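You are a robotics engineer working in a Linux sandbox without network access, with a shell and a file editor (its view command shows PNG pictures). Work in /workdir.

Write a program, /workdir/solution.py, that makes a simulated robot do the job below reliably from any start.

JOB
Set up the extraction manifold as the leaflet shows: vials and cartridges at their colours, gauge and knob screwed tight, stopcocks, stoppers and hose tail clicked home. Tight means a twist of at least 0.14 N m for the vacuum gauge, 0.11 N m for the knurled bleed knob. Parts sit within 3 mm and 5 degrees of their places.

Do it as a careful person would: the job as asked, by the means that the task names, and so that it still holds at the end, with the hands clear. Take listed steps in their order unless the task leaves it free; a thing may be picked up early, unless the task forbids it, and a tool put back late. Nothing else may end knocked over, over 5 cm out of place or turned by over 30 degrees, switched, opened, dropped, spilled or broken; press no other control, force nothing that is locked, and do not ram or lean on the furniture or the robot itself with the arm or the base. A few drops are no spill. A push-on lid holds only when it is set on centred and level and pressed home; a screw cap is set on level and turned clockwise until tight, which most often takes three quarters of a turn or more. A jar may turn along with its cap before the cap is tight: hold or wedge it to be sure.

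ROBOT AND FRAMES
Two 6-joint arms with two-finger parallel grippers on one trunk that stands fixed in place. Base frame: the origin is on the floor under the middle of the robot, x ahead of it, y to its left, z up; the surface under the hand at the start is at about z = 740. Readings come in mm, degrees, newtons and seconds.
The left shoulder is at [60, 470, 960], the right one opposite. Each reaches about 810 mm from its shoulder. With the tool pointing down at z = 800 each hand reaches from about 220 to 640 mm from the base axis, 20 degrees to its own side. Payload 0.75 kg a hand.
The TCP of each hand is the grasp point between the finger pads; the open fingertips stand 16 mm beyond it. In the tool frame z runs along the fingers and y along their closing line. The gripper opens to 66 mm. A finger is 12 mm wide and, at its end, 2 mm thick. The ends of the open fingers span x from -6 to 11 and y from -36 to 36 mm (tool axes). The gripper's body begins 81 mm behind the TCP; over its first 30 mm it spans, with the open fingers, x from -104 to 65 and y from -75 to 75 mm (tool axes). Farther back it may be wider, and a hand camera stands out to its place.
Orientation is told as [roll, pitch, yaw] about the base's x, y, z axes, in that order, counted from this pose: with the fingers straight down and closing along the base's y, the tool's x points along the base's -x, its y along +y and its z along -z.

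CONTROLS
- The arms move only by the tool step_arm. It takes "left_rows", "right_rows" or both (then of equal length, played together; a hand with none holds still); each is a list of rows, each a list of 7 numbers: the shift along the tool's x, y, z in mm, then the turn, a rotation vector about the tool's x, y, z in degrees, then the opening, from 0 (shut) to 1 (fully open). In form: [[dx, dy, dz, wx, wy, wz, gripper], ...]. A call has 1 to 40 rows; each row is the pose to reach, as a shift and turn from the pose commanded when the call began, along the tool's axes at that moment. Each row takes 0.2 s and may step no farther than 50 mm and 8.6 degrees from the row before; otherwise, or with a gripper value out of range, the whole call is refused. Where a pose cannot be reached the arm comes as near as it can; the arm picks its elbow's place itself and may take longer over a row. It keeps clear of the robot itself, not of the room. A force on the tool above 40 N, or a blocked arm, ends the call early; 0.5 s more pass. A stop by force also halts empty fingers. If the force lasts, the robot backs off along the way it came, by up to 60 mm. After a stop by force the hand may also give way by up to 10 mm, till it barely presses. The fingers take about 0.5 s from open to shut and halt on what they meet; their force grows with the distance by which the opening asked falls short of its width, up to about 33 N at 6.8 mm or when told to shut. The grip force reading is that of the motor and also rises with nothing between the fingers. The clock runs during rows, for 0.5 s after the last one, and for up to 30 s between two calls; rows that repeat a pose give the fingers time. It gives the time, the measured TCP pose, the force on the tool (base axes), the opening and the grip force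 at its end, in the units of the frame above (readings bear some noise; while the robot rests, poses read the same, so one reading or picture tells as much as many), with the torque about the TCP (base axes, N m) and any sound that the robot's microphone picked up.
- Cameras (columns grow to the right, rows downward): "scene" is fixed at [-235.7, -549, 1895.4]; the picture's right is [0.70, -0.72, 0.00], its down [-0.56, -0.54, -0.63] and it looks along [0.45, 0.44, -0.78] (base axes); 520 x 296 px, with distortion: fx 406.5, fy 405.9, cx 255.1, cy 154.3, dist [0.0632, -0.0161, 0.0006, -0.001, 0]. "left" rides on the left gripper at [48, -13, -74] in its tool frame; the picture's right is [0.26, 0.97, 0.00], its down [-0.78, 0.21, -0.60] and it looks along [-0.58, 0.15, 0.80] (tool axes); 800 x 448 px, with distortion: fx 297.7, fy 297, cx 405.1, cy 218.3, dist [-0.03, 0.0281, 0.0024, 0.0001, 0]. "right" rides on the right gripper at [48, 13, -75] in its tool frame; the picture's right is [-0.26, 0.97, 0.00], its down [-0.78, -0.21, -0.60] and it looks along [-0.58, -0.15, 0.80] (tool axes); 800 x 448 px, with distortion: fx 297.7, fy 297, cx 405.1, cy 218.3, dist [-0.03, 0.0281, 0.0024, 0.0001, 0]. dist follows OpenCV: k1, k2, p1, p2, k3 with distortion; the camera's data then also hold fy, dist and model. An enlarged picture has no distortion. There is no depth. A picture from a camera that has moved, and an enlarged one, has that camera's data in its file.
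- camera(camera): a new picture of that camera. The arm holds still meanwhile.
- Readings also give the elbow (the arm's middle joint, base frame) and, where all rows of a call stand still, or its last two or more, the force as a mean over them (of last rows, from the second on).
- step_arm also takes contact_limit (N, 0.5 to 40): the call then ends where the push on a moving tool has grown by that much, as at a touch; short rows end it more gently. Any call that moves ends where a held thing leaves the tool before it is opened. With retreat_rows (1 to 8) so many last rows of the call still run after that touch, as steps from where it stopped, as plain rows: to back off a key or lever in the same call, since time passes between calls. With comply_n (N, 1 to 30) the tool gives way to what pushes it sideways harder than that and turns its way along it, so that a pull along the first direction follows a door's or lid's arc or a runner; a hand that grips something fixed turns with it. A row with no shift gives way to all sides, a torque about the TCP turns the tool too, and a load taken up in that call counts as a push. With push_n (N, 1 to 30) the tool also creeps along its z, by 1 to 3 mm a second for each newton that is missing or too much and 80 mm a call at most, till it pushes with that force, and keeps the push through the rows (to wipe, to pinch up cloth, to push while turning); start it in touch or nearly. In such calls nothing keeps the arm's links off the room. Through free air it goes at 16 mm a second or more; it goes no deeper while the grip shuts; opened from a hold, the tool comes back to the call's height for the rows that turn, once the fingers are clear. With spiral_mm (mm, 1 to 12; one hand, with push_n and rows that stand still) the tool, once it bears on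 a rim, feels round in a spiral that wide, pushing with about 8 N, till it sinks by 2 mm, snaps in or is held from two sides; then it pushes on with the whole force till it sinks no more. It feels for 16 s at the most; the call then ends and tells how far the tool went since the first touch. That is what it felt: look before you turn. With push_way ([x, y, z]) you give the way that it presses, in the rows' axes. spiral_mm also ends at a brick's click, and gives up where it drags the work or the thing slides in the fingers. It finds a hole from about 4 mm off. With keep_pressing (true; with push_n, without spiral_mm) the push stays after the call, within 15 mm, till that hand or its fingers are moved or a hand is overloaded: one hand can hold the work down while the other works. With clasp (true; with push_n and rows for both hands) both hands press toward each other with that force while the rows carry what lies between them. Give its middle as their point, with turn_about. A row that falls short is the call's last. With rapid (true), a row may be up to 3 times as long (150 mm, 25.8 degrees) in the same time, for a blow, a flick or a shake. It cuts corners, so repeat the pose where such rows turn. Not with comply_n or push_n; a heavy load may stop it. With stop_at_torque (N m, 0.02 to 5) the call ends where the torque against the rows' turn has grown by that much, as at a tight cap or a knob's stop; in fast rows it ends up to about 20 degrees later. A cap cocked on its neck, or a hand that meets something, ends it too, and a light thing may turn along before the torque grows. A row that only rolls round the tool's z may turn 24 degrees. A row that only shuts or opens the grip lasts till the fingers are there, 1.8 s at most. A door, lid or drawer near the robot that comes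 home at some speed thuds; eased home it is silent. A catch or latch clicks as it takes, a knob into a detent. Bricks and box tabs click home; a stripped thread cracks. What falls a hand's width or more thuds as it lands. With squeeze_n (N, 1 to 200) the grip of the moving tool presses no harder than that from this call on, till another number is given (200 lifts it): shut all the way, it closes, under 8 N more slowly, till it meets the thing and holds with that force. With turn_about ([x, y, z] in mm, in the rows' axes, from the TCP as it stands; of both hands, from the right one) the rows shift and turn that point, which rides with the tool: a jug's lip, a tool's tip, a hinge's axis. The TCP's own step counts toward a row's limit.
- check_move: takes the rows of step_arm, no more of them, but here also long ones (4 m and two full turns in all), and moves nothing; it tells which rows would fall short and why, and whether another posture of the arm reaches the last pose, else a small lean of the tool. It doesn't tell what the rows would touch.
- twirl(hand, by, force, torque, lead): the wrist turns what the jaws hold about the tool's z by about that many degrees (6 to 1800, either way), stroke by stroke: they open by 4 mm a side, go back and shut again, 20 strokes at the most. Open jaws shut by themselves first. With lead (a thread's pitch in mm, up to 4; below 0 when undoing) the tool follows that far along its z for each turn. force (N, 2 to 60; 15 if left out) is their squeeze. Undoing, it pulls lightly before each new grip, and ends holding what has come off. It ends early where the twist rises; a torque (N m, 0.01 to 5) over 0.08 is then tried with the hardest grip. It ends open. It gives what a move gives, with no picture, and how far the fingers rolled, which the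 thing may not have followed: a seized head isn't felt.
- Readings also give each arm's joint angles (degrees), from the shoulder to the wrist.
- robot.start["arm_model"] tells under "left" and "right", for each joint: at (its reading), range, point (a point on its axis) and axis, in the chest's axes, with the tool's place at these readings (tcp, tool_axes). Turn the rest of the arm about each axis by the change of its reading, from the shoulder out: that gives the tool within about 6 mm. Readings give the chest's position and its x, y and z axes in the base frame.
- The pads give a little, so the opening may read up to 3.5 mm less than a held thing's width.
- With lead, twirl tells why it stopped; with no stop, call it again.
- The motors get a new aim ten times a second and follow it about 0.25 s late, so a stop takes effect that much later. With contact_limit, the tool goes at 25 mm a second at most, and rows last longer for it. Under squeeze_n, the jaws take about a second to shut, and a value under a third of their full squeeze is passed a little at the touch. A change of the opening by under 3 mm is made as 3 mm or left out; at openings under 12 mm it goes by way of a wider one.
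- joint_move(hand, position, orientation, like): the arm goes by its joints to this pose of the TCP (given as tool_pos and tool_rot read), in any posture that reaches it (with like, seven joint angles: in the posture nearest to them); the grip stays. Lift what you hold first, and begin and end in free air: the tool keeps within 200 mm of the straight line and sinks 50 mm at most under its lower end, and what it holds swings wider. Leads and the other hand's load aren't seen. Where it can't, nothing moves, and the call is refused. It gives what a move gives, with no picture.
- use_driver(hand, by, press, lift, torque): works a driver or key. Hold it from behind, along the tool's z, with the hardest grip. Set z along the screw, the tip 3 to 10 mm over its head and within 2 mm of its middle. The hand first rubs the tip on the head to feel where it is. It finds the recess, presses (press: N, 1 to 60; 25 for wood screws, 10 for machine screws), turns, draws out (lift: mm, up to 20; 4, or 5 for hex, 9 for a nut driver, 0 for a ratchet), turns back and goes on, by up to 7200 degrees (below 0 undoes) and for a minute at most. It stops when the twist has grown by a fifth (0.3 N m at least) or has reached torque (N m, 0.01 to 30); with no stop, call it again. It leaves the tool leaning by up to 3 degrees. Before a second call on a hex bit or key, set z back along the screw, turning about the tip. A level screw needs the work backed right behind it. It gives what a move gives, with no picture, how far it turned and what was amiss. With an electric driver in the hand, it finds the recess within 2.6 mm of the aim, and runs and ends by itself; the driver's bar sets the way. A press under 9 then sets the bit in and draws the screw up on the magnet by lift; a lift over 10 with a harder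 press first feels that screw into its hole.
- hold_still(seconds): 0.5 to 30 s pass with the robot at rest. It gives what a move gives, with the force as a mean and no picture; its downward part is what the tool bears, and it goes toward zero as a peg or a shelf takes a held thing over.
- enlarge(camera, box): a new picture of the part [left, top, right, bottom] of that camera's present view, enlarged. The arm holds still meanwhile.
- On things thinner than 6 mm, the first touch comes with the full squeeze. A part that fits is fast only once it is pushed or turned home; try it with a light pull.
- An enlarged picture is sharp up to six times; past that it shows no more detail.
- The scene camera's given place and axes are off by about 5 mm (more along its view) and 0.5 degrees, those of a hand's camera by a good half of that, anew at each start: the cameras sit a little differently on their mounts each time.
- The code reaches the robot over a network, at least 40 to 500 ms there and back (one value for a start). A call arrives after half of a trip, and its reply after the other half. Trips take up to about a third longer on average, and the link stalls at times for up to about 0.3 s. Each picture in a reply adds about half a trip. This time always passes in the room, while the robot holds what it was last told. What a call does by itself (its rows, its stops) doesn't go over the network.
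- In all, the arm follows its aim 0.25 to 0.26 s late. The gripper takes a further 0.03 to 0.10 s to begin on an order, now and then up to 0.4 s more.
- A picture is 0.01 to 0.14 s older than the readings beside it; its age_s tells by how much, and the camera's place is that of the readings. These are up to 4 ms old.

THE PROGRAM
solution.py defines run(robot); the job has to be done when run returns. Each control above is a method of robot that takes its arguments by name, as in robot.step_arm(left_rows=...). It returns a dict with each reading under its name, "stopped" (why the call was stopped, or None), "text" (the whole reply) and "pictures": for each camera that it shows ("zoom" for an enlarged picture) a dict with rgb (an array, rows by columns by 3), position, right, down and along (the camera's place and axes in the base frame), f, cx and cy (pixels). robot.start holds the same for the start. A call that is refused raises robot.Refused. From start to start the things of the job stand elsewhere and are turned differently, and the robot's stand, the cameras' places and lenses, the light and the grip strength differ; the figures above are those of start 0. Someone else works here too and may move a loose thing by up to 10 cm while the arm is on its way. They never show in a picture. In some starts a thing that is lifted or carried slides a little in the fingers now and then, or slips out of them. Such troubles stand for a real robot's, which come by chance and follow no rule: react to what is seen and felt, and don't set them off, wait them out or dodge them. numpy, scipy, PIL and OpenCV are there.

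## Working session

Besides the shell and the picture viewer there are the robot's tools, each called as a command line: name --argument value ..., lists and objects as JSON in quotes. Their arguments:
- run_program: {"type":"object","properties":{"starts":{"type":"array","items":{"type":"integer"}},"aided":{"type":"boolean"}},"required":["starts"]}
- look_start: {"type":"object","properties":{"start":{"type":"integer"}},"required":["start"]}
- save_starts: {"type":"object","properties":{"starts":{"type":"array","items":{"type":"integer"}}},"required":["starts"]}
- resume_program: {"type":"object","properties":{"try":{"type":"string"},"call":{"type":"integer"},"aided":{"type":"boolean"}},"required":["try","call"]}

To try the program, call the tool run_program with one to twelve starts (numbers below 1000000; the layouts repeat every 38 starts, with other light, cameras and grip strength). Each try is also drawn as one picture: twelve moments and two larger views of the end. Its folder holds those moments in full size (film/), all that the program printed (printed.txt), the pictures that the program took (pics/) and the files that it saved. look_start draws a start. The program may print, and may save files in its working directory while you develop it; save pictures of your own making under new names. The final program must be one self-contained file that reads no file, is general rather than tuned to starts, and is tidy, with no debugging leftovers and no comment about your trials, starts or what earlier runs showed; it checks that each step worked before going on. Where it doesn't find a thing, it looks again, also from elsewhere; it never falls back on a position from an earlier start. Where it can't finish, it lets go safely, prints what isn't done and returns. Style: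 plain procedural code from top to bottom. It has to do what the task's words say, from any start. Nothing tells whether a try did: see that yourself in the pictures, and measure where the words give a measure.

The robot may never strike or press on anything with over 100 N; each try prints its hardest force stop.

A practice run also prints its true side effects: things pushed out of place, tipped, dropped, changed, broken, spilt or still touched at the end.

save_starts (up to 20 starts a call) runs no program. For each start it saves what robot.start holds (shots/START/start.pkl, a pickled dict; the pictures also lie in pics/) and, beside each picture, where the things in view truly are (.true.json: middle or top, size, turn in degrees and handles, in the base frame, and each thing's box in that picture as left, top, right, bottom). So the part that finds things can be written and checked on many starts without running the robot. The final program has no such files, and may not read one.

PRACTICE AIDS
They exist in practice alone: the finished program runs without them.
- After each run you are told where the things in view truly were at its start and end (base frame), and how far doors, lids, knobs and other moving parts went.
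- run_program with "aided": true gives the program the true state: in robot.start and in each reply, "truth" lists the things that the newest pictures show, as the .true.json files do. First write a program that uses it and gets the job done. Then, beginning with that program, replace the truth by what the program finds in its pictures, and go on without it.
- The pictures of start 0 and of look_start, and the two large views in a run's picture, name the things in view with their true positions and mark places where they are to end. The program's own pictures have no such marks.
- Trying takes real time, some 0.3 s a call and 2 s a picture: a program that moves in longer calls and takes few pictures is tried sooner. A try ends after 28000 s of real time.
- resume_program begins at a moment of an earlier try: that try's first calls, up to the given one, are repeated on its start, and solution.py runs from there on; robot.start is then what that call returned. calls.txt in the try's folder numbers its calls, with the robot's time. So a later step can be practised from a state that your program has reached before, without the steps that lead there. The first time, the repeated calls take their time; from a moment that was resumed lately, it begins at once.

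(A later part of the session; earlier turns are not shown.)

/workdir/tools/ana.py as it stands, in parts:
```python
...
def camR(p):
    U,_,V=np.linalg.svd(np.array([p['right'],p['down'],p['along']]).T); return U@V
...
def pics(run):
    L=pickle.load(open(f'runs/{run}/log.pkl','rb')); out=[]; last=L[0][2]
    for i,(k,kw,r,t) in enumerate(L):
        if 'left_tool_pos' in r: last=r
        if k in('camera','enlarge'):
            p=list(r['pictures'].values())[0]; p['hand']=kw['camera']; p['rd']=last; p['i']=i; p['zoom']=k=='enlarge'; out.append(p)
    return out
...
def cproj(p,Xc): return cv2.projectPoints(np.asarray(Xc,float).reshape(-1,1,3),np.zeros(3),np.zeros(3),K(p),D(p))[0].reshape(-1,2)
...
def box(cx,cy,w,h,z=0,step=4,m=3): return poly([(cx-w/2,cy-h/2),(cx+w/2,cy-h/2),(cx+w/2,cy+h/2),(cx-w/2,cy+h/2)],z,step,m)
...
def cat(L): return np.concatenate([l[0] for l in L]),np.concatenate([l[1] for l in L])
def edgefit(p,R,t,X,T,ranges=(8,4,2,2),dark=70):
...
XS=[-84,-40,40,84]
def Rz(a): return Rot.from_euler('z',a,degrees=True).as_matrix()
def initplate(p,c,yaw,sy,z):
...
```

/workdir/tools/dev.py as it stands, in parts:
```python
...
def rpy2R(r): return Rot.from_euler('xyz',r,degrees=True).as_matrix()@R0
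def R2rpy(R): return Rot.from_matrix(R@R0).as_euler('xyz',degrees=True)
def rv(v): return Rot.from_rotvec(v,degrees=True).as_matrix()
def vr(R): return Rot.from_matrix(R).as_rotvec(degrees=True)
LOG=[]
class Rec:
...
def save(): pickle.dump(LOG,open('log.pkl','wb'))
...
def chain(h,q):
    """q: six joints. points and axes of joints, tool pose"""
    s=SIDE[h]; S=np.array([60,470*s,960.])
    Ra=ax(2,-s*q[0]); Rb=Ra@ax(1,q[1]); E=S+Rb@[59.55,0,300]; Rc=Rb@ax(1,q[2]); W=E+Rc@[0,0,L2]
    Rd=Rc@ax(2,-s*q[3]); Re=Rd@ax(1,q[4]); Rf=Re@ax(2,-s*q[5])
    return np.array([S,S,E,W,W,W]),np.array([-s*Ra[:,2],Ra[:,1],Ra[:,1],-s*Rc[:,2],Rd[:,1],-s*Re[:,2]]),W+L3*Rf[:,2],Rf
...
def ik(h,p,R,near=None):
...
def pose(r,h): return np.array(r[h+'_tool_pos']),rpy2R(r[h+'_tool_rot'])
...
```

```bash
cd /workdir; cat $(ls -d runs/* | tail -1)/printed.txt | head -34
```

```text
5.0 cmd [0. 0. 0. 0. 0. 0.] got [0.15 2.13 0.01 0.1  0.24 0.36] lag [-0.15 -2.13 -0.01 -0.1  -0.24 -0.36] [11.3, -5.7, -0.6] [0.1, 0.35, 0.09] [] 0.84
6.0 cmd [ 0.15  0.3  -0.21  0.15  0.15  0.15] got [0.15 2.07 0.1  0.05 0.12 0.4 ] lag [-0.   -1.77 -0.31  0.1   0.03 -0.25] [7.4, -2.5, -2.4] [0.09, 0.2, 0.01] [] 0.85
7.0 cmd [ 0.3   0.6  -0.42  0.3   0.3   0.3 ] got [0.15 2.07 0.04 0.31 0.2  0.32] lag [ 0.15 -1.47 -0.46 -0.01  0.1  -0.02] [2.9, -0.4, -2.9] [-0.02, 0.0, -0.02] [] 1.49
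8.0 cmd [ 0.45  0.9  -0.63  0.45  0.45  0.45] got [0.33 2.01 0.1  0.29 0.32 0.49] lag [ 0.12 -1.11 -0.73  0.16  0.13 -0.04] [-1.9, 1.3, -5.2] [-0.18, -0.29, -0.04] [] 0.76
9.0 cmd [ 0.6   1.2  -0.84  0.6   0.6   0.6 ] got [0.45 2.06 0.01 0.73 0.45 0.6 ] lag [ 0.15 -0.86 -0.85 -0.13  0.15 -0.  ] [-7.0, 3.2, -4.6] [-0.14, -0.35, -0.05] [] 1.01
10.1 cmd [ 0.75  1.5  -1.05  0.75  0.75  0.75] got [ 0.59  2.05 -0.18  0.81  0.53  0.57] lag [ 0.16 -0.55 -0.87 -0.06  0.22  0.18] [-7.1, 4.6, -2.4] [-0.12, -0.24, -0.06] [] 1.05
11.1 cmd [ 0.9   1.8  -1.26  0.9   0.9   0.9 ] got [ 0.67  2.06 -0.39  1.02  0.77  0.68] lag [ 0.23 -0.26 -0.87 -0.12  0.13  0.22] [-8.1, 4.5, -3.3] [-0.1, -0.29, -0.08] [] 0.98
12.1 cmd [ 1.05  2.1  -1.47  1.05  1.05  1.05] got [ 0.9   2.05 -0.4   1.06  0.67  0.78] lag [ 0.15  0.05 -1.07 -0.01  0.38  0.27] [-7.7, 5.9, -0.5] [-0.04, -0.07, -0.07] [] 1.63
13.1 cmd [ 1.05  2.1  -1.47  1.05  1.05  1.05] got [ 0.93  2.08 -0.47  1.05  0.73  0.82] lag [ 0.12  0.02 -1.    0.    0.32  0.23] [-8.4, 4.8, -1.1] [-0.03, -0.11, -0.03] [] 0.87
14.1 cmd [ 0.9   1.8  -1.26  0.9   0.9   0.9 ] got [ 0.95  2.09 -0.53  1.04  0.78  0.83] lag [-0.05 -0.29 -0.73 -0.14  0.12  0.07] [-7.2, 2.4, -1.7] [-0.13, -0.29, -0.02] [] 0.95
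15.2 cmd [ 0.75  1.5  -1.05  0.75  0.75  0.75] got [ 0.91  2.12 -0.59  1.07  0.8   0.77] lag [-0.16 -0.62 -0.46 -0.32 -0.05 -0.02] [-4.8, 1.8, -0.4] [-0.01, 0.03, 0.05] [] 0.93
16.2 cmd [ 0.6   1.2  -0.84  0.6   0.6   0.6 ] got [ 0.88  2.1  -0.56  0.47  0.75  0.85] lag [-0.28 -0.9  -0.28  0.13 -0.15 -0.25] [-1.4, 0.7, 0.5] [0.0, 0.17, 0.01] [] 0.9
17.2 cmd [ 0.45  0.9  -0.63  0.45  0.45  0.45] got [ 0.51  2.11 -0.57  0.56  0.62  0.44] lag [-0.06 -1.21 -0.06 -0.11 -0.17  0.01] [5.6, -4.1, 1.2] [0.17, 0.19, 0.02] [] 1.51
18.4 cmd [ 0.3   0.6  -0.42  0.3   0.3   0.3 ] got [ 0.23  2.08 -0.51  0.46  0.62  0.15] lag [ 0.07 -1.48  0.09 -0.16 -0.32  0.15] [7.6, -3.0, 1.2] [0.07, 0.28, 0.03] [] 1.13
19.4 cmd [ 0.15  0.3  -0.21  0.15  0.15  0.15] got [ 0.27  2.06 -0.37  0.18  0.56  0.39] lag [-0.12 -1.76  0.16 -0.03 -0.41 -0.24] [9.2, -5.0, 1.0] [0.1, 0.22, 0.06] [] 0.82
20.4 cmd [0. 0. 0. 0. 0. 0.] got [ 0.14  2.1  -0.14 -0.    0.45  0.4 ] lag [-0.14 -2.1   0.14  0.   -0.45 -0.4 ] [11.6, -6.7, 0.7] [0.12, 0.36, 0.09] [] 0.87
21.4 cmd [-0.15 -0.3   0.21 -0.15 -0.15 -0.15] got [-0.19  1.74  0.2   0.18  0.2  -0.41] lag [ 0.04 -2.04  0.01 -0.33 -0.35  0.26] [11.9, -6.7, -0.2] [0.2, 0.26, -0.02] [] 1.04
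22.4 cmd [-0.3  -0.6   0.42 -0.3  -0.3  -0.3 ] got [-0.21  1.6   0.36  0.05 -0.01 -0.53] lag [-0.09 -2.2   0.06 -0.35 -0.29  0.23] [10.6, -5.4, -1.4] [0.0, 0.12, 0.08] [] 1.52
23.5 cmd [-0.45 -0.9   0.63 -0.45 -0.45 -0.45] got [-0.45  1.13  0.58 -0.05 -0.15 -0.61] lag [-0.   -2.03  0.05 -0.4  -0.3   0.16] [10.8, -5.6, -1.0] [0.03, 0.18, 0.07] [] 1.1
24.6 cmd [-0.6  -1.2   0.84 -0.6  -0.6  -0.6 ] got [-0.56  0.92  0.68 -0.64 -0.2  -0.61] lag [-0.04 -2.12  0.16  0.04 -0.4   0.01] [12.2, -5.8, -0.7] [0.01, 0.15, 0.05] [] 0.99
25.6 cmd [-0.75 -1.5   1.05 -0.75 -0.75 -0.75] got [-0.7   0.6   1.09 -0.73 -0.59 -0.67] lag [-0.05 -2.1  -0.04 -0.02 -0.16 -0.08] [12.3, -6.1, 0.0] [0.16, 0.35, 0.09] [] 0.98
26.6 cmd [-0.75 -1.5   1.05 -0.75 -0.75 -0.75] got [-0.72  0.56  1.15 -0.73 -0.61 -0.69] lag [-0.03 -2.06 -0.1  -0.02 -0.14 -0.06] [10.9, -6.2, 0.5] [0.11, 0.32, 0.09] [] 0.9
27.6 cmd [-0.75 -1.5   1.05 -0.75 -0.75 -0.75] got [-0.72  0.54  1.18 -0.72 -0.62 -0.7 ] lag [-0.03 -2.04 -0.13 -0.03 -0.13 -0.05] [11.5, -5.4, -1.1] [0.15, 0.31, 0.06] [] 1.35
28.6 cmd [0. 0. 0. 0. 0. 0.] got [-0.34  0.49  0.82 -0.01 -0.17 -0.19] lag [ 0.34 -0.49 -0.82  0.01  0.17  0.19] [-7.5, 3.9, -3.0] [-0.09, -0.34, -0.1] [] 1.01
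29.6 cmd [0. 0. 0. 0. 0. 0.] got [-0.32  0.46  0.85  0.03 -0.28 -0.11] lag [ 0.32 -0.46 -0.85 -0.03  0.28  0.11] [-5.3, 2.8, -2.1] [-0.04, -0.21, -0.12] [] 0.85
30.6 cmd [ 0.75  1.5  -1.05  0.75  0.75  0.75] got [ 0.52  1.52 -0.11  0.47  0.46  0.4 ] lag [ 0.23 -0.02 -0.94  0.28  0.29  0.35] [-10.3, 6.2, -2.1] [-0.1, -0.33, -0.07] [] 1.02
31.6 cmd [ 0.75  1.5  -1.05  0.75  0.75  0.75] got [ 0.54  1.62 -0.26  0.52  0.59  0.38] lag [ 0.21 -0.12 -0.79  0.23  0.16  0.37] [-8.9, 5.4, -2.8] [-0.09, -0.36, -0.08] [] 0.95
32.6 cmd [ 0.75  1.5  -1.05  0.75  0.75  0.75] got [ 0.55  1.65 -0.34  0.52  0.64  0.39] lag [ 0.2  -0.15 -0.71  0.23  0.11  0.36] [-8.9, 5.1, -2.0] [-0.11, -0.32, -0.08] [] 1.35
[ 0.64  1.7  -0.5   0.45  0.68  0.51] 2.95
[ 0.68  1.77 -0.62  0.44  0.73  0.55] 2.89
[ 0.67  1.78 -0.54  0.43  0.64  0.55] 3.74
time_s: 44.1
left_tool_pos: [447.8, 294.5, 939.2]
left_tool_rot: [0.0, -18.1, -9.9]
```

```bash
cd /workdir; cat > solution.py <<'E'
import sys; sys.path.insert(0,'/workdir/tools')
from dev import *
np.set_printoptions(precision=2,suppress=True,linewidth=170)
LO=np.array([-170,-100,8,-170,-100,-170]);HI=np.array([170,66,170,170,120,170])
def run(robot):
    t0=time.time()
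    robot=Rec(robot); h='left'
    T={o['name']:o for o in robot.start['truth']}
    robot.joint_move(hand='right',position=[250,-350,1000],orientation=[0,0,0])
    robot.joint_move(hand=h,position=[350,450,1050],orientation=[0,0,0])
    rng=np.random.default_rng(1)
    ray=np.array([-.27,.07,1.04]); ray/=np.linalg.norm(ray)
    V=[]
    while len(V)<34:
        n=['vial carrier','manifold cover'][len(V)>=17]
        c=np.array(T[n]['centre']); c[2]=780
        a=rng.uniform(0,2*np.pi); R=rv(rng.uniform(0,50)*np.array([np.cos(a),np.sin(a),0]))@rpy2R([0,0,rng.uniform(-150,150)])
        p=c-rng.uniform(220,320)*R@ray-R@[48,-13,-74]
        q=ik(h,p,R)
        if q is None or (q<LO).any() or (q>HI).any() or p[2]<930 or abs(q[3])>80 or q[4]<20: continue
        W=p-200*R[:,2]
        if any(x[0]>540 and x[1]<560 for x in (p,W)) or np.hypot(*(p[:2]-[60,470]))<200: continue
        V.append((n,p,R,q))
    V.sort(key=lambda v:(v[0],v[3][5]*(1 if v[0][0]=='v' else -1)))
    for n,p,R,q in V:
        try: robot.joint_move(hand=h,position=p.tolist(),orientation=R2rpy(R).tolist(),like=[q[0],q[1],0,*q[2:]])
        except robot.Refused as e: print('refused',e); continue
        robot.hold_still(seconds=.5)
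        robot.camera(camera=h); LOG[-1][2]['pictures'][h]['name']=n
    save(); print('real',t0,time.time())
E
```

```text
(no output)
```

run_program --starts '[0,3,5,7,9,11]' --aided true

```text
start 0: the program ran to its end; ended at 122 s after 104 calls; force stops 0; side effects: none; picture: runs/007_start0/film.png
truly, at the start (base frame, mm): glass manifold chamber middle [436.0, 187.0, 797.0], turned 65.0 degrees; vial carrier middle [283.0, 522.0, 788.0], turned -91.0 degrees; manifold cover middle [618.0, 541.0, 772.0], turned -147.0 degrees; red collection vial middle [382.0, 501.0, 786.0], turned 145.0 degrees; red extraction cartridge middle [442.0, -133.0, 790.0], turned -95.0 degrees; yellow collection vial middle [409.0, 657.0, 786.0], turned 171.0 degrees; yellow extraction cartridge middle [667.0, -170.0, 782.0], turned 42.0 degrees; green collection vial middle [391.0, 412.0, 786.0], turned -88.0 degrees; green extraction cartridge middle [544.0, -97.0, 782.0], turned -31.0 degrees; blue collection vial middle [448.0, 540.0, 786.0], turned -27.0 degrees; blue extraction cartridge middle [535.0, -164.0, 782.0], turned -137.0 degrees; stopcock middle [382.0, -84.0, 769.0], turned -95.0 degrees; stopcock middle [378.0, -127.0, 769.0], turned -95.0 degrees; stopcock middle [375.0, -171.0, 769.0], turned -95.0 degrees; stopcock middle [556.0, -351.0, 745.0], turned -31.0 degrees; port stopper middle [326.0, -79.0, 763.0], turned -95.0 degrees
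truly, at the end (base frame, mm): glass manifold chamber middle [436.0, 187.0, 797.0], turned 65.0 degrees; vial carrier middle [283.0, 522.0, 788.0], turned -91.0 degrees; manifold cover middle [618.0, 541.0, 772.0], turned -147.0 degrees; red collection vial middle [382.0, 501.0, 786.0], turned 145.0 degrees; red extraction cartridge middle [442.0, -133.0, 790.0], turned -95.0 degrees; yellow collection vial middle [409.0, 657.0, 786.0], turned 171.0 degrees; yellow extraction cartridge middle [667.0, -170.0, 782.0], turned 42.0 degrees; green collection vial middle [391.0, 412.0, 786.0], turned -88.0 degrees; green extraction cartridge middle [544.0, -97.0, 782.0], turned -31.0 degrees; blue collection vial middle [448.0, 540.0, 786.0], turned -27.0 degrees; blue extraction cartridge middle [535.0, -164.0, 782.0], turned -137.0 degrees; stopcock middle [382.0, -84.0, 769.0], turned -95.0 degrees; stopcock middle [378.0, -127.0, 769.0], turned -95.0 degrees; stopcock middle [375.0, -171.0, 769.0], turned -95.0 degrees; stopcock middle [556.0, -351.0, 745.0], turned -31.0 degrees; port stopper middle [326.0, -79.0, 763.0], turned -95.0 degrees
real 1798286375.0557995 1798286541.9373894

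start 3: the program ran to its end; ended at 102 s after 104 calls; force stops 0; side effects: none; picture: runs/007_start3/film.png
truly, at the start (base frame, mm): glass manifold chamber middle [492.0, 68.0, 797.0], turned -90.0 degrees; vial carrier middle [264.0, 417.0, 788.0], turned -91.0 degrees; manifold cover middle [642.0, 477.0, 772.0], turned -173.0 degrees; red collection vial middle [402.0, 388.0, 786.0], turned -64.0 degrees; red extraction cartridge middle [693.0, -208.0, 782.0], turned 168.0 degrees; yellow collection vial middle [499.0, 579.0, 786.0], turned -174.0 degrees; yellow extraction cartridge middle [505.0, -321.0, 790.0], turned -90.0 degrees; green collection vial middle [314.0, 215.0, 786.0], turned -116.0 degrees; green extraction cartridge middle [369.0, -40.0, 782.0], turned 47.0 degrees; blue collection vial middle [369.0, 464.0, 786.0], turned -93.0 degrees; blue extraction cartridge middle [610.0, -245.0, 782.0], turned -176.0 degrees; stopcock middle [406.0, -123.0, 745.0], turned 179.0 degrees; stopcock middle [441.0, -233.0, 769.0], turned -90.0 degrees; stopcock middle [441.0, -277.0, 769.0], turned -90.0 degrees; stopcock middle [428.0, -414.0, 745.0], turned -10.0 degrees; port stopper middle [385.0, -189.0, 763.0], turned -90.0 degrees
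truly, at the end (base frame, mm): glass manifold chamber middle [492.0, 68.0, 797.0], turned -90.0 degrees; vial carrier middle [264.0, 417.0, 788.0], turned -91.0 degrees; manifold cover middle [642.0, 477.0, 772.0], turned -173.0 degrees; red collection vial middle [402.0, 388.0, 786.0], turned -64.0 degrees; red extraction cartridge middle [693.0, -208.0, 782.0], turned 168.0 degrees; yellow collection vial middle [499.0, 579.0, 786.0], turned -174.0 degrees; yellow extraction cartridge middle [505.0, -321.0, 790.0], turned -90.0 degrees; green collection vial middle [314.0, 215.0, 786.0], turned -116.0 degrees; green extraction cartridge middle [369.0, -40.0, 782.0], turned 47.0 degrees; blue collection vial middle [369.0, 464.0, 786.0], turned -93.0 degrees; blue extraction cartridge middle [610.0, -245.0, 782.0], turned -176.0 degrees; stopcock middle [406.0, -123.0, 745.0], turned 179.0 degrees; stopcock middle [441.0, -233.0, 769.0], turned -90.0 degrees; stopcock middle [441.0, -277.0, 769.0], turned -90.0 degrees; stopcock middle [428.0, -414.0, 745.0], turned -10.0 degrees; port stopper middle [385.0, -189.0, 763.0], turned -90.0 degrees
real 1798286375.0246816 1798286526.060807

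start 5: the program ran to its end; ended at 119 s after 104 calls; force stops 0; side effects: none; picture: runs/007_start5/film.png
truly, at the start (base frame, mm): glass manifold chamber middle [464.0, 98.0, 797.0], turned -118.0 degrees; vial carrier middle [285.0, 434.0, 788.0], turned -97.0 degrees; manifold cover middle [647.0, 490.0, 772.0], turned -170.0 degrees; red collection vial middle [297.0, 267.0, 786.0], turned -102.0 degrees; red extraction cartridge middle [607.0, -168.0, 782.0], turned 174.0 degrees; yellow collection vial middle [454.0, 536.0, 786.0], turned 55.0 degrees; yellow extraction cartridge middle [505.0, -321.0, 790.0], turned -90.0 degrees; green collection vial middle [448.0, 378.0, 786.0], turned 116.0 degrees; green extraction cartridge middle [563.0, -118.0, 782.0], turned 134.0 degrees; blue collection vial middle [385.0, 371.0, 786.0], turned 151.0 degrees; blue extraction cartridge middle [546.0, -282.0, 782.0], turned 82.0 degrees; stopcock middle [499.0, -113.0, 745.0], turned 67.0 degrees; stopcock middle [441.0, -233.0, 769.0], turned -90.0 degrees; stopcock middle [441.0, -277.0, 769.0], turned -90.0 degrees; stopcock middle [456.0, -394.0, 745.0], turned -83.0 degrees; port stopper middle [385.0, -233.0, 763.0], turned -90.0 degrees
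truly, at the end (base frame, mm): glass manifold chamber middle [464.0, 98.0, 797.0], turned -118.0 degrees; vial carrier middle [285.0, 434.0, 788.0], turned -97.0 degrees; manifold cover middle [647.0, 490.0, 772.0], turned -170.0 degrees; red collection vial middle [297.0, 267.0, 786.0], turned -102.0 degrees; red extraction cartridge middle [607.0, -168.0, 782.0], turned 174.0 degrees; yellow collection vial middle [454.0, 536.0, 786.0], turned 55.0 degrees; yellow extraction cartridge middle [505.0, -321.0, 790.0], turned -90.0 degrees; green collection vial middle [448.0, 378.0, 786.0], turned 116.0 degrees; green extraction cartridge middle [563.0, -118.0, 782.0], turned 134.0 degrees; blue collection vial middle [385.0, 371.0, 786.0], turned 151.0 degrees; blue extraction cartridge middle [546.0, -282.0, 782.0], turned 82.0 degrees; stopcock middle [499.0, -113.0, 745.0], turned 67.0 degrees; stopcock middle [441.0, -233.0, 769.0], turned -90.0 degrees; stopcock middle [441.0, -277.0, 769.0], turned -90.0 degrees; stopcock middle [456.0, -394.0, 745.0], turned -83.0 degrees; port stopper middle [300.0, -78.0, 746.0], turned -25.0 degrees
real 1798286375.0560393 1798286536.9291794

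start 7: the program ran to its end; ended at 140 s after 104 calls; force stops 0; side effects: none; picture: runs/007_start7/film.png
truly, at the start (base frame, mm): glass manifold chamber middle [466.0, 190.0, 797.0], turned 81.0 degrees; vial carrier middle [277.0, 497.0, 788.0], turned -94.0 degrees; manifold cover middle [598.0, 540.0, 772.0], turned -175.0 degrees; red collection vial middle [331.0, 306.0, 786.0], turned 161.0 degrees; red extraction cartridge middle [596.0, -146.0, 782.0], turned -31.0 degrees; yellow collection vial middle [383.0, 694.0, 786.0], turned -167.0 degrees; yellow extraction cartridge middle [505.0, -221.0, 790.0], turned -90.0 degrees; green collection vial middle [480.0, 438.0, 786.0], turned 24.0 degrees; green extraction cartridge middle [536.0, 2.0, 752.0], turned -6.0 degrees; blue collection vial middle [391.0, 642.0, 786.0], turned -112.0 degrees; blue extraction cartridge middle [573.0, -215.0, 782.0], turned 83.0 degrees; stopcock middle [419.0, -48.0, 745.0], turned 92.0 degrees; stopcock middle [441.0, -133.0, 769.0], turned -90.0 degrees; stopcock middle [441.0, -177.0, 769.0], turned -90.0 degrees; stopcock middle [559.0, -289.0, 745.0], turned 14.0 degrees; port stopper middle [387.0, -27.0, 746.0], turned 10.0 degrees
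truly, at the end (base frame, mm): glass manifold chamber middle [466.0, 190.0, 797.0], turned 81.0 degrees; vial carrier middle [277.0, 497.0, 788.0], turned -94.0 degrees; manifold cover middle [598.0, 540.0, 772.0], turned -175.0 degrees; red extraction cartridge middle [596.0, -146.0, 782.0], turned -31.0 degrees; yellow collection vial middle [383.0, 694.0, 786.0], turned -167.0 degrees; yellow extraction cartridge middle [505.0, -221.0, 790.0], turned -90.0 degrees; green collection vial middle [480.0, 438.0, 786.0], turned 24.0 degrees; green extraction cartridge middle [536.0, 2.0, 752.0], turned -6.0 degrees; blue collection vial middle [391.0, 642.0, 786.0], turned -112.0 degrees; blue extraction cartridge middle [573.0, -215.0, 782.0], turned 83.0 degrees; stopcock middle [419.0, -48.0, 745.0], turned 92.0 degrees; stopcock middle [559.0, -289.0, 745.0], turned 14.0 degrees; port stopper middle [387.0, -27.0, 746.0], turned 10.0 degrees; vacuum gauge middle [332.0, -243.0, 776.0], turned -178.0 degrees; knurled bleed knob middle [316.0, -138.0, 770.0], turned 163.0 degrees; hose tail middle [299.0, -22.0, 747.0], turned 168.0 degrees
real 1798286410.003373 1798286578.3300142

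start 9: the program ran to its end; ended at 90 s after 104 calls; force stops 0; side effects: none; picture: runs/007_start9/film.png
truly, at the start (base frame, mm): glass manifold chamber middle [461.0, 196.0, 797.0], turned -90.0 degrees; vial carrier middle [295.0, 417.0, 788.0], turned -106.0 degrees; manifold cover middle [580.0, 586.0, 772.0], turned 160.0 degrees; red collection vial middle [515.0, 449.0, 786.0], turned -121.0 degrees; red extraction cartridge middle [450.0, -97.0, 790.0], turned -91.0 degrees; yellow collection vial middle [353.0, 703.0, 786.0], turned -10.0 degrees; yellow extraction cartridge middle [696.0, -145.0, 782.0], turned -170.0 degrees; green collection vial middle [447.0, 443.0, 786.0], turned -148.0 degrees; green extraction cartridge middle [544.0, -69.0, 782.0], turned -158.0 degrees; blue collection vial middle [408.0, 515.0, 786.0], turned 119.0 degrees; blue extraction cartridge middle [449.0, -141.0, 790.0], turned -91.0 degrees; stopcock middle [386.0, -52.0, 769.0], turned -91.0 degrees; stopcock middle [386.0, -96.0, 769.0], turned -91.0 degrees; stopcock middle [385.0, -140.0, 769.0], turned -91.0 degrees; stopcock middle [553.0, -229.0, 745.0], turned 135.0 degrees; port stopper middle [330.0, -51.0, 763.0], turned -91.0 degrees
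truly, at the end (base frame, mm): glass manifold chamber middle [461.0, 196.0, 797.0], turned -90.0 degrees; vial carrier middle [295.0, 417.0, 788.0], turned -106.0 degrees; manifold cover middle [580.0, 586.0, 772.0], turned 160.0 degrees; red collection vial middle [515.0, 449.0, 786.0], turned -121.0 degrees; red extraction cartridge middle [450.0, -97.0, 790.0], turned -91.0 degrees; yellow collection vial middle [353.0, 703.0, 786.0], turned -10.0 degrees; yellow extraction cartridge middle [696.0, -145.0, 782.0], turned -170.0 degrees; green collection vial middle [447.0, 443.0, 786.0], turned -148.0 degrees; green extraction cartridge middle [544.0, -69.0, 782.0], turned -158.0 degrees; blue collection vial middle [408.0, 515.0, 786.0], turned 119.0 degrees; blue extraction cartridge middle [449.0, -141.0, 790.0], turned -91.0 degrees; stopcock middle [386.0, -52.0, 769.0], turned -91.0 degrees; stopcock middle [386.0, -96.0, 769.0], turned -91.0 degrees; stopcock middle [553.0, -229.0, 745.0], turned 135.0 degrees; port stopper middle [330.0, -51.0, 763.0], turned -91.0 degrees; port stopper middle [330.0, -95.0, 763.0], turned -91.0 degrees
real 1798286409.921956 1798286548.0360508

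start 11: the program ran to its end; ended at 107 s after 104 calls; force stops 0; side effects: none; picture: runs/007_start11/film.png
truly, at the start (base frame, mm): glass manifold chamber middle [380.0, 199.0, 797.0], turned 2.0 degrees; vial carrier middle [258.0, 486.0, 788.0], turned -96.0 degrees; manifold cover middle [613.0, 595.0, 772.0], turned -16.0 degrees; red collection vial middle [405.0, 538.0, 786.0], turned -57.0 degrees; red extraction cartridge middle [552.0, -85.0, 782.0], turned -158.0 degrees; yellow collection vial middle [391.0, 721.0, 786.0], turned -104.0 degrees; yellow extraction cartridge middle [608.0, -222.0, 782.0], turned 172.0 degrees; green collection vial middle [484.0, 407.0, 786.0], turned -101.0 degrees; green extraction cartridge middle [367.0, 82.0, 782.0], turned -122.0 degrees; blue collection vial middle [399.0, 618.0, 786.0], turned 87.0 degrees; blue extraction cartridge middle [512.0, -191.0, 752.0], turned 90.0 degrees; stopcock middle [505.0, 15.0, 745.0], turned -25.0 degrees; stopcock middle [349.0, -125.0, 769.0], turned -85.0 degrees; stopcock middle [353.0, -168.0, 769.0], turned -85.0 degrees; stopcock middle [356.0, -212.0, 769.0], turned -85.0 degrees; port stopper middle [364.0, 12.0, 746.0], turned -17.0 degrees
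truly, at the end (base frame, mm): glass manifold chamber middle [380.0, 199.0, 797.0], turned 2.0 degrees; vial carrier middle [258.0, 486.0, 788.0], turned -96.0 degrees; manifold cover middle [613.0, 595.0, 772.0], turned -16.0 degrees; red collection vial middle [405.0, 538.0, 786.0], turned -57.0 degrees; red extraction cartridge middle [552.0, -85.0, 782.0], turned -158.0 degrees; yellow collection vial middle [391.0, 721.0, 786.0], turned -104.0 degrees; yellow extraction cartridge middle [608.0, -222.0, 782.0], turned 172.0 degrees; green collection vial middle [484.0, 407.0, 786.0], turned -101.0 degrees; green extraction cartridge middle [367.0, 82.0, 782.0], turned -122.0 degrees; blue collection vial middle [399.0, 618.0, 786.0], turned 87.0 degrees; blue extraction cartridge middle [512.0, -191.0, 752.0], turned 90.0 degrees; stopcock middle [505.0, 15.0, 745.0], turned -25.0 degrees; stopcock middle [349.0, -125.0, 769.0], turned -85.0 degrees; stopcock middle [353.0, -168.0, 769.0], turned -85.0 degrees; stopcock middle [356.0, -212.0, 769.0], turned -85.0 degrees; port stopper middle [364.0, 12.0, 746.0], turned -17.0 degrees
real 1798286376.6228545 1798286529.3372145
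```

```bash
cd /workdir; tail -qn1 runs/*/printed.txt | grep real; ls runs
```

```text
real 1798286375.0557995 1798286541.9373894
real 1798286376.6228545 1798286529.3372145
real 1798286375.0246816 1798286526.060807
real 1798286375.0560393 1798286536.9291794
real 1798286410.003373 1798286578.3300142
real 1798286409.921956 1798286548.0360508
002_start1
004_start0
005_start0
006_start0
007_start0
007_start11
007_start3
007_start5
007_start7
007_start9
```

```bash
cd /workdir; cat > tools/cal1.py <<'E'
import sys; sys.path.insert(0,'tools')
from ana import *
out={}
for s in (0,3,5,7,9,11):
    run=f'007_start{s}'
    L=pickle.load(open(f'runs/{run}/log.pkl','rb')); T={o['name']:o for o in L[0][2]['truth']}
    res=[]
    for p in pics(run):
        o=T[p['name']]; car=p['name'][0]=='v'
        sy=-31 if car else -35.5
        ini=initplate(p,o['centre'],o['yaw'],sy,778)
        if ini is None: continue
        M=cat([box(x,sy,26,18 if car else 24,step=3) for x in XS]+[box(0,0,*( (220,90) if car else (240,110)),m=10,step=8)])
        R,t,e,n,(ok,tg,nn)=edgefit(p,*ini,*M,ranges=(8,6,4,2,2),dark=60)
        res.append(dict(name=p['name'],R=R,t=t,e=e,n=n,p={k:v for k,v in p.items() if k!='rgb'},ok=ok,tg=tg,nn=nn,X=M[0]))
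    out[s]=(T,res)
    print(s,len(res),np.array([r['e'] for r in res]))
pickle.dump(out,open('cal1.pkl','wb'))
for r in out[0][1]:
    p=r['p'];o=out[0][0][r['name']]
    print(r['name'][:4],r['n'],round(r['e'],2),camR(p)@r['t']+p['position']-[*o['centre'][:2],0],Rot.from_matrix(camR(p)@r['R']@Rz(o['yaw']).T).as_rotvec(degrees=True),p['rd']['left_joint angles'])
E
python3 tools/cal1.py
```

```text
0 34 [0.19 0.13 0.2  0.13 0.1  0.14 0.12 0.11 0.11 0.12 0.15 0.2  0.15 0.14 0.16 0.14 0.16 0.15 0.09 0.14 0.15 0.11 0.12 0.1  0.14 0.09 0.1  0.13 0.16 0.12 0.17 0.11 0.1
 0.12]
3 33 [0.24 0.1  0.14 0.12 0.12 0.13 0.1  0.12 0.11 0.13 0.12 0.12 0.12 0.12 0.14 0.09 0.13 0.07 0.11 0.09 0.14 0.07 0.07 0.06 0.08 0.06 0.07 0.06 0.07 0.14 0.08 0.07 0.06]
5 34 [0.19 0.14 0.43 0.17 0.22 0.2  0.21 0.16 0.12 0.17 0.17 0.13 0.15 0.13 0.15 0.14 0.11 0.1  0.17 0.13 0.12 0.14 0.14 0.13 0.13 0.13 0.13 0.13 0.13 0.14 0.16 0.15 0.14
 0.15]
7 34 [0.15 0.13 0.15 0.2  0.16 0.13 0.15 0.12 0.14 0.19 0.12 0.14 0.17 0.13 0.17 0.22 0.14 0.1  0.12 0.15 0.13 0.13 0.13 0.12 0.12 0.12 0.12 0.13 0.15 0.12 0.13 0.12 0.11
 0.13]
9 34 [0.23 0.18 0.13 0.12 0.21 0.16 0.18 0.11 0.29 0.15 0.14 0.18 0.13 0.18 0.22 0.17 0.23 0.12 0.15 0.13 0.11 0.13 0.12 0.13 0.13 0.13 0.1  0.14 0.13 0.11 0.11 0.13 0.11
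 0.12]
11 34 [0.17 0.17 0.22 0.27 0.24 0.17 0.17 0.22 0.14 0.23 0.28 0.17 0.25 0.17 0.26 0.27 0.35 0.2  0.11 0.25 0.17 0.18 0.16 0.15 0.14 0.14 0.16 0.13 0.17 0.18 0.16 0.15 0.17
 0.19]
mani 189 0.19 [  2.82  -0.9  771.73] [-0.24 -0.8  -1.23] [-18.3, 40.9, 0.0, 47.9, 19.0, 90.8, 69.4]
mani 213 0.13 [  6.97   3.45 775.41] [ 0.32 -1.44 -0.07] [-32.9, 23.6, 0.0, 86.8, 42.2, 68.5, 68.3]
mani 187 0.2 [  4.93   5.88 772.5 ] [ 0.02 -0.62 -0.38] [-13.1, 12.8, 0.0, 103.3, 17.4, 41.0, 63.1]
mani 178 0.13 [  7.35  -0.76 773.19] [-0.68 -0.76 -1.23] [-21.2, 43.7, 0.0, 46.3, 21.6, 94.0, 9.3]
mani 197 0.1 [ 11.62   9.97 776.31] [ 0.95 -1.58  0.62] [-39.1, 21.5, 0.0, 102.3, 55.5, 64.5, 2.0]
mani 175 0.14 [ 10.7   -0.59 777.26] [-0.22 -1.41 -0.86] [-32.7, 49.1, 0.0, 45.8, 36.7, 98.0, -22.3]
mani 184 0.12 [  7.84  -5.26 772.5 ] [-1.06 -0.53 -1.82] [-15.9, 48.1, 0.0, 29.4, 10.3, 106.9, -32.4]
mani 206 0.11 [ 10.69  -5.37 773.82] [-0.67 -1.13 -1.02] [-17.4, 29.3, 0.0, 65.0, 11.0, 83.4, -48.5]
mani 203 0.11 [ 12.28  -0.88 776.29] [-0.16 -1.08 -0.43] [-19.1, 17.0, 0.0, 92.4, 17.5, 58.3, -51.6]
mani 212 0.12 [ 13.55   1.41 777.27] [-0.01 -1.1  -0.14] [-19.3, 5.7, 0.0, 108.5, 19.7, 45.8, -53.3]
mani 194 0.15 [ 11.88  -2.82 775.51] [-0.24 -1.23 -0.52] [-19.5, 24.5, 0.0, 79.8, 17.4, 67.3, -60.3]
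mani 213 0.2 [  8.75  -7.78 771.74] [-0.99 -0.75 -1.3 ] [-11.5, 28.7, 0.0, 60.8, 2.2, 85.3, -63.2]
mani 205 0.15 [  8.87  -5.62 772.59] [-0.65 -0.81 -0.88] [-12.2, 28.7, 0.0, 72.4, 4.9, 72.2, -66.7]
mani 208 0.14 [  6.76  -7.48 772.29] [-0.76 -0.82 -1.37] [-14.1, 45.7, 0.0, 40.8, 7.5, 94.8, -80.7]
mani 210 0.16 [ 10.63  -5.67 775.44] [-0.31 -0.87 -0.68] [-17.1, 14.7, 0.0, 89.9, 10.4, 61.2, -84.7]
mani 209 0.14 [  8.83  -6.28 774.82] [-0.21 -0.54 -0.73] [-14.9, 12.6, 0.0, 94.1, 7.0, 54.7, -104.7]
mani 179 0.16 [  3.32  -9.93 771.03] [-0.53 -0.48 -1.29] [-9.7, 26.4, 0.0, 64.3, -0.5, 77.6, -136.9]
vial 188 0.15 [ 12.71  -2.24 780.6 ] [ 0.13 -2.36  1.02] [-59.1, 14.7, 0.0, 108.0, 19.8, 93.1, -125.9]
vial 156 0.09 [  7.36  -9.36 776.21] [-1.3  -1.31  0.2 ] [-18.0, -20.5, 0.0, 131.6, 0.2, 70.7, -89.5]
vial 166 0.14 [  1.84 -12.98 772.67] [-1.7  -0.45 -0.08] [-4.3, -1.0, 0.0, 106.9, -8.5, 92.2, -83.6]
vial 149 0.15 [ -1.02 -11.18 771.64] [-1.89 -0.16  0.31] [3.1, -1.0, 0.0, 119.3, -12.4, 79.5, -81.7]
vial 186 0.11 [ 13.65  -3.41 778.65] [-0.55 -2.13  0.19] [-44.2, -17.8, 0.0, 123.1, 12.1, 85.2, -77.8]
vial 161 0.12 [  5.98 -10.13 774.69] [-1.42 -1.95  0.17] [-16.2, -3.4, 0.0, 113.7, -1.0, 85.8, -72.1]
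vial 180 0.1 [ -2.96  -7.94 768.71] [-2.6   0.28  0.37] [17.9, 3.0, 0.0, 110.6, -16.7, 93.8, -15.2]
vial 183 0.14 [  4.09  -4.32 773.81] [-1.27 -2.13  0.7 ] [-33.8, 33.1, 0.0, 80.0, 13.5, 114.4, 3.6]
vial 145 0.09 [  4.39  -2.59 774.36] [-1.6  -1.81  0.47] [-23.4, 2.3, 0.0, 112.2, 7.9, 87.0, 24.2]
vial 140 0.1 [  3.13  -1.04 774.66] [-1.43 -1.9   0.5 ] [-21.0, -1.8, 0.0, 120.7, 6.7, 77.4, 33.9]
vial 148 0.13 [  4.16  -3.65 774.82] [-1.67 -1.68 -0.02] [-8.6, -24.7, 0.0, 129.1, 0.3, 77.5, 35.3]
vial 139 0.16 [  4.37   1.71 776.88] [-0.62 -2.28  0.43] [-26.6, -28.7, 0.0, 142.9, 11.9, 61.5, 48.2]
vial 139 0.12 [  1.9   -2.52 775.04] [-1.77 -1.4   0.08] [-10.5, -23.4, 0.0, 131.2, 1.6, 72.4, 64.8]
vial 130 0.17 [ -6.89  -3.09 773.01] [-3.02  0.33  0.62] [17.4, 24.1, 0.0, 90.8, -12.7, 104.6, 73.4]
vial 152 0.11 [ -2.28  -3.71 774.85] [-1.91 -0.9   0.39] [-13.6, 8.0, 0.0, 107.3, 3.0, 87.6, 83.5]
vial 139 0.1 [ -0.97  -1.49 775.39] [-1.6  -1.19  0.32] [-8.6, -21.2, 0.0, 137.3, -1.2, 62.4, 89.6]
vial 172 0.12 [  0.25  -4.43 776.34] [-1.07 -1.33  0.23] [-21.4, -17.2, 0.0, 129.1, 7.4, 70.2, 115.0]
```

```bash
cd /workdir; cat > tools/cal2.py <<'E'
import sys; sys.path.insert(0,'tools')
from ana import *
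from dev import *
out=pickle.load(open('cal1.pkl','rb'))
def grav(h,q):
    P,A,p,R=chain(h,q); W=P[3]; E=P[2]; S=P[0]
    ms=[(0.8,(S+E)/2,1),(0.6,E+(W-E)*.55,2),(0.9,W+80*R[:,2]-10*R[:,0],5)]
    tau=np.zeros(6)
    for m,c,j in ms:
        for k in range(j+1): tau[k]+=A[k]@np.cross((c-P[k])/1000,[0,0,-9.81*m])
    return tau
def prep(s):
    T,res=out[s]; L=pickle.load(open(f'runs/007_start{s}/log.pkl','rb')); prev=None
    for r in res:
        p=r['p']; h='left'; pm,Rm=pose(p['rd'],h); r['q']=ik(h,pm,Rm); r['tau']=grav(h,r['q'])
        c=L[p['i']-2][1]; r['lag']=ik(h,c['position'],rpy2R(c['orientation']))-r['q']
        r['dq']=r['q']-ik(h,*pose([l for l in L[:p['i']-2] if 'left_tool_pos' in l[2]][-1][2],h))
    Rt=Rot.from_matrix([pose(r['p']['rd'],'left')[1].T@camR(r['p']) for r in res]).mean().as_matrix()
    tt=np.mean([pose(r['p']['rd'],'left')[1].T@(r['p']['position']-pose(r['p']['rd'],'left')[0]) for r in res],0)
    for r in res:
        Rw=camR(r['p'])@Rt.T; r['q']=ik('left',r['p']['position']-Rw@tt,Rw)
        # information of the picture fit
        def f(x): return ((cproj(r['p'],r['X'][r['ok']]@(rv(x[:3])@r['R']).T+r['t']+x[3:])-r['tg'][r['ok']])*r['nn'][r['ok']]).sum(1)
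    return T,res,Rt,tt
def fit(s,use,show=False):
    T,res,Rt,tt=DD[s]
    names=dict(off=6,mount=6,obj=8,comp=3,base=3,ln=3,back=6,scale=6,sgn=6,ecc=12)
    sl={};n=0
    for k in names:
        if k in use: sl[k]=slice(n,n+names[k]);n+=names[k]
    def f(x,raw=False):
        g=lambda k:x[sl[k]] if k in sl else np.zeros(names[k])
        o=[]
        for r in res:
            q=r['q']+g('off')+np.array([0,*g('comp')[:2],0,g('comp')[2],0])*r['tau']+g('back')*np.sign(r['dq'])+g('scale')*r['q']/57+g('sgn')*np.tanh(r['tau']/.05)+g('ecc')[:6]*np.sin(np.radians(r['q']))+g('ecc')[6:]*np.cos(np.radians(r['q']))
            P,A,p,R=chain('left',q)
            p=p+g('ln')[0]*(P[2]-P[0])/306+g('ln')[1]*(P[3]-P[2])/300
            B=rv([*g('base')[:2],0]); p=B@(p-P[0])+P[0]; R=B@R
            Rc=R@rv(g('mount')[:3])@Rt; c=p+R@(tt+g('mount')[3:])
            ob=T[r['name']]; k=4*(r['name'][0]=='v'); d=g('obj')[k:k+4]
            e=c+Rc@r['t']-[ob['centre'][0]+d[0],ob['centre'][1]+d[1],778+d[2]]
            o.append(np.r_[e,vr(Rc@r['R']@Rz(ob['yaw']+d[3]).T)])
        o=np.array(o)
        if raw: return o
        return np.r_[(o/[.5,.5,.5,.2,.2,.1]).ravel(),g('obj')/[.3,.3,5,.3,.3,.3,5,.3],g('mount')/[.5,.5,.5,3,3,3],x/20]
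    r=least_squares(f,np.zeros(n),loss='soft_l1'); o=f(r.x,True)
    print(s,use,'rms',np.sqrt((o**2).mean(0)))
    if show: print('    ',{k:r.x[sl[k]] for k in sl})
    return o
DD={s:prep(s) for s in out}
if __name__=='__main__':
    print(DD[0][2].round(4).tolist(),DD[0][3],DD[3][3])
    for s in out:
        fit(s,['obj'])
        fit(s,['obj','off','mount'],1)
        fit(s,['obj','off','mount','comp'],1)
        fit(s,['obj','off','mount','comp','back'],1)
E
time python3 tools/cal2.py
```

```text
[[0.2562, -0.776, -0.5763], [0.9666, 0.2057, 0.1527], [-0.0, -0.5962, 0.8028]] [ 47.62 -12.79 -74.07] [ 47.69 -12.54 -74.28]
0 ['obj'] rms [4.23 4.69 2.31 1.23 1.31 0.45]
0 ['obj', 'off', 'mount'] rms [0.52 0.51 0.31 0.45 0.49 0.1 ]
     {'off': array([ 0.66, -0.02,  0.23, -1.66,  0.45,  1.62]), 'mount': array([ 0.13, -0.16,  0.02,  5.2 , -1.89, -6.17]), 'obj': array([-1.93, -0.08, -2.8 , -0.37, -3.24,  0.03,  2.97,  0.5 ])}
0 ['obj', 'off', 'mount', 'comp'] rms [0.6  0.41 0.53 0.45 0.37 0.1 ]
     {'off': array([ 0.66,  0.62,  1.03, -1.63,  0.57,  1.67]), 'mount': array([ 0.12, -0.15,  0.02,  5.06, -1.97, -5.02]), 'obj': array([-0.15, -0.05, -2.53, -0.33, -2.83, -0.02,  1.45,  0.57]), 'comp': array([-0.08, -0.33,  0.39])}
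0 ['obj', 'off', 'mount', 'comp', 'back'] rms [0.56 0.41 0.52 0.43 0.37 0.1 ]
     {'off': array([ 0.68,  0.7 ,  0.93, -1.64,  0.58,  1.75]), 'mount': array([ 0.14, -0.15,  0.02,  5.05, -1.94, -5.23]), 'obj': array([-0.04, -0.05, -2.1 , -0.2 , -2.72,  0.02,  1.74,  0.53]), 'comp': array([-0.09, -0.31,  0.25]), 'back': array([-0.  ,  0.05,  0.02,  0.02, -0.04, -0.1 ])}
3 ['obj'] rms [11.33  6.75  7.84  4.31  1.17  0.55]
3 ['obj', 'off', 'mount'] rms [0.4  0.35 0.45 0.55 0.27 0.05]
     {'off': array([ 1.87, -0.04, -0.01, -4.74,  0.26, -0.35]), 'mount': array([ 0.03, -0.33,  0.  ,  5.14, -0.67, -5.73]), 'obj': array([-0.31, -0.06, -1.05, -0.24, -2.27,  1.1 ,  3.59, -0.01])}
3 ['obj', 'off', 'mount', 'comp'] rms [0.32 0.31 0.47 0.54 0.25 0.05]
     {'off': array([ 1.89,  0.32, -0.12, -4.77,  0.25, -0.31]), 'mount': array([ 0.04, -0.32, -0.  ,  5.11, -0.61, -5.56]), 'obj': array([ 0.11, -0.06, -1.15, -0.23, -2.27,  1.24,  3.01, -0.  ]), 'comp': array([-0.05,  0.01, -0.06])}
3 ['obj', 'off', 'mount', 'comp', 'back'] rms [0.36 0.3  0.43 0.53 0.25 0.05]
     {'off': array([ 1.89,  0.25, -0.15, -4.76,  0.29, -0.32]), 'mount': array([ 0.05, -0.32, -0.  ,  5.14, -0.6 , -5.74]), 'obj': array([ 0.13, -0.05, -0.91, -0.22, -2.29,  1.21,  3.43, -0.03]), 'comp': array([-0.04,  0.02, -0.16]), 'back': array([ 0.01, -0.01,  0.01,  0.02, -0.01, -0.03])}
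5 ['obj'] rms [3.25 3.39 2.43 0.79 1.02 0.46]
5 ['obj', 'off', 'mount'] rms [0.53 0.47 0.63 0.56 0.33 0.14]
     {'off': array([ 0.04,  0.09,  0.16,  0.14, -1.19, -1.13]), 'mount': array([-0.32, -0.12, -0.05,  0.09,  2.79,  1.39]), 'obj': array([ 2.79,  0.04, -0.83,  0.26,  2.88, -0.19,  5.15, -0.07])}
5 ['obj', 'off', 'mount', 'comp'] rms [0.52 0.49 0.61 0.56 0.34 0.15]
     {'off': array([ 0.04, -0.1 ,  0.75,  0.17, -1.11, -1.13]), 'mount': array([-0.32, -0.14, -0.05,  0.27,  2.77,  0.2 ]), 'obj': array([ 2.19,  0.07,  0.81,  0.26,  2.38, -0.35,  6.79, -0.06]), 'comp': array([ 0.02, -0.17, -0.14])}
5 ['obj', 'off', 'mount', 'comp', 'back'] rms [0.54 0.49 0.61 0.55 0.34 0.14]
     {'off': array([ 0.03, -0.13,  0.75,  0.18, -1.11, -1.13]), 'mount': array([-0.32, -0.14, -0.05,  0.23,  2.82,  0.31]), 'obj': array([ 2.12,  0.07,  0.77,  0.29,  2.28, -0.34,  6.71, -0.08]), 'comp': array([ 0.02, -0.16, -0.13]), 'back': array([ 0.02,  0.  , -0.01, -0.01, -0.01, -0.04])}
7 ['obj'] rms [2.56 4.16 2.23 1.23 1.09 0.27]
7 ['obj', 'off', 'mount'] rms [0.27 0.23 0.52 0.6  0.27 0.07]
     {'off': array([-0.11,  0.08,  0.29,  0.35,  0.74, -2.9 ]), 'mount': array([ 0.06, -0.22, -0.  , -3.36,  0.75,  4.86]), 'obj': array([-3.46,  0.02, -2.33,  0.31, -4.02, -0.29,  3.54, -0.23])}
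7 ['obj', 'off', 'mount', 'comp'] rms [0.3  0.25 0.5  0.63 0.21 0.07]
     {'off': array([-0.07,  0.85,  0.12,  0.34,  0.67, -2.85]), 'mount': array([ 0.09, -0.21, -0.  , -3.49,  0.89,  6.36]), 'obj': array([-1.42,  0.01, -3.96,  0.33, -3.12, -0.25,  1.1 , -0.22]), 'comp': array([-0.08, -0.04,  0.13])}
7 ['obj', 'off', 'mount', 'comp', 'back'] rms [0.31 0.27 0.49 0.61 0.21 0.07]
     {'off': array([-0.07,  0.79,  0.21,  0.35,  0.71, -2.84]), 'mount': array([ 0.09, -0.21, -0.  , -3.48,  0.89,  5.94]), 'obj': array([-1.52,  0.  , -3.32,  0.31, -3.05, -0.2 ,  1.73, -0.19]), 'comp': array([-0.07, -0.07,  0.12]), 'back': array([ 0.01, -0.02, -0.01,  0.03,  0.  ,  0.03])}
9 ['obj'] rms [2.25 1.9  1.92 1.66 1.22 0.29]
9 ['obj', 'off', 'mount'] rms [0.55 0.36 0.44 0.57 0.23 0.05]
     {'off': array([-0.3 ,  0.33, -0.07,  0.97,  1.11, -1.7 ]), 'mount': array([-0.07, -0.34, -0.03,  3.58,  0.84, -2.9 ]), 'obj': array([-4.72,  0.08, -3.65, -0.09, -5.47, -0.49,  3.01,  0.1 ])}
9 ['obj', 'off', 'mount', 'comp'] rms [0.51 0.33 0.44 0.58 0.24 0.05]
     {'off': array([-0.28,  0.66,  0.11,  0.96,  1.11, -1.65]), 'mount': array([-0.02, -0.33, -0.04,  3.51,  1.03, -2.28]), 'obj': array([-3.86,  0.08, -4.09, -0.06, -5.18, -0.64,  1.98,  0.13]), 'comp': array([-0.04, -0.09,  0.16])}
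9 ['obj', 'off', 'mount', 'comp', 'back'] rms [0.52 0.35 0.44 0.56 0.24 0.05]
     {'off': array([-0.29,  0.6 ,  0.07,  0.99,  1.1 , -1.65]), 'mount': array([-0.03, -0.33, -0.04,  3.53,  0.97, -2.41]), 'obj': array([-3.85,  0.08, -4.31, -0.03, -4.99, -0.73,  2.2 ,  0.14]), 'comp': array([-0.02, -0.08,  0.1 ]), 'back': array([-0.  , -0.03,  0.  ,  0.01,  0.  , -0.01])}
11 ['obj'] rms [7.49 4.42 4.6  3.28 1.48 0.49]
11 ['obj', 'off', 'mount'] rms [0.38 0.26 1.03 1.3  0.52 0.05]
     {'off': array([ 1.13, -0.07,  0.5 , -3.25, -1.7 ,  1.52]), 'mount': array([-0.11,  0.01, -0.01, -3.36,  1.14, 11.25]), 'obj': array([ 3.47, -0.02, -3.21,  0.63,  2.17,  0.87,  3.42, -0.36])}
11 ['obj', 'off', 'mount', 'comp'] rms [0.4  0.28 0.98 1.28 0.58 0.05]
     {'off': array([ 1.09, -0.85,  0.88, -3.26, -1.64,  1.54]), 'mount': array([-0.11, -0.  , -0.01, -3.14,  1.12,  8.86]), 'obj': array([ 1.42, -0.02, -0.67,  0.67,  1.1 ,  0.88,  6.81, -0.31]), 'comp': array([ 0.08, -0.03, -0.34])}
11 ['obj', 'off', 'mount', 'comp', 'back'] rms [0.41 0.28 0.91 1.27 0.59 0.05]
     {'off': array([ 1.08, -1.05,  0.91, -3.26, -1.62,  1.51]), 'mount': array([-0.11, -0.01, -0.01, -3.1 ,  1.13,  8.52]), 'obj': array([ 0.91, -0.02, -0.69,  0.65,  1.03,  0.9 ,  7.31, -0.31]), 'comp': array([ 0.11, -0.03, -0.35]), 'back': array([ 0.01, -0.07, -0.03,  0.01,  0.  ,  0.01])}
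real	1m30.761s
user	1m30.404s
sys	0m0.274s
```

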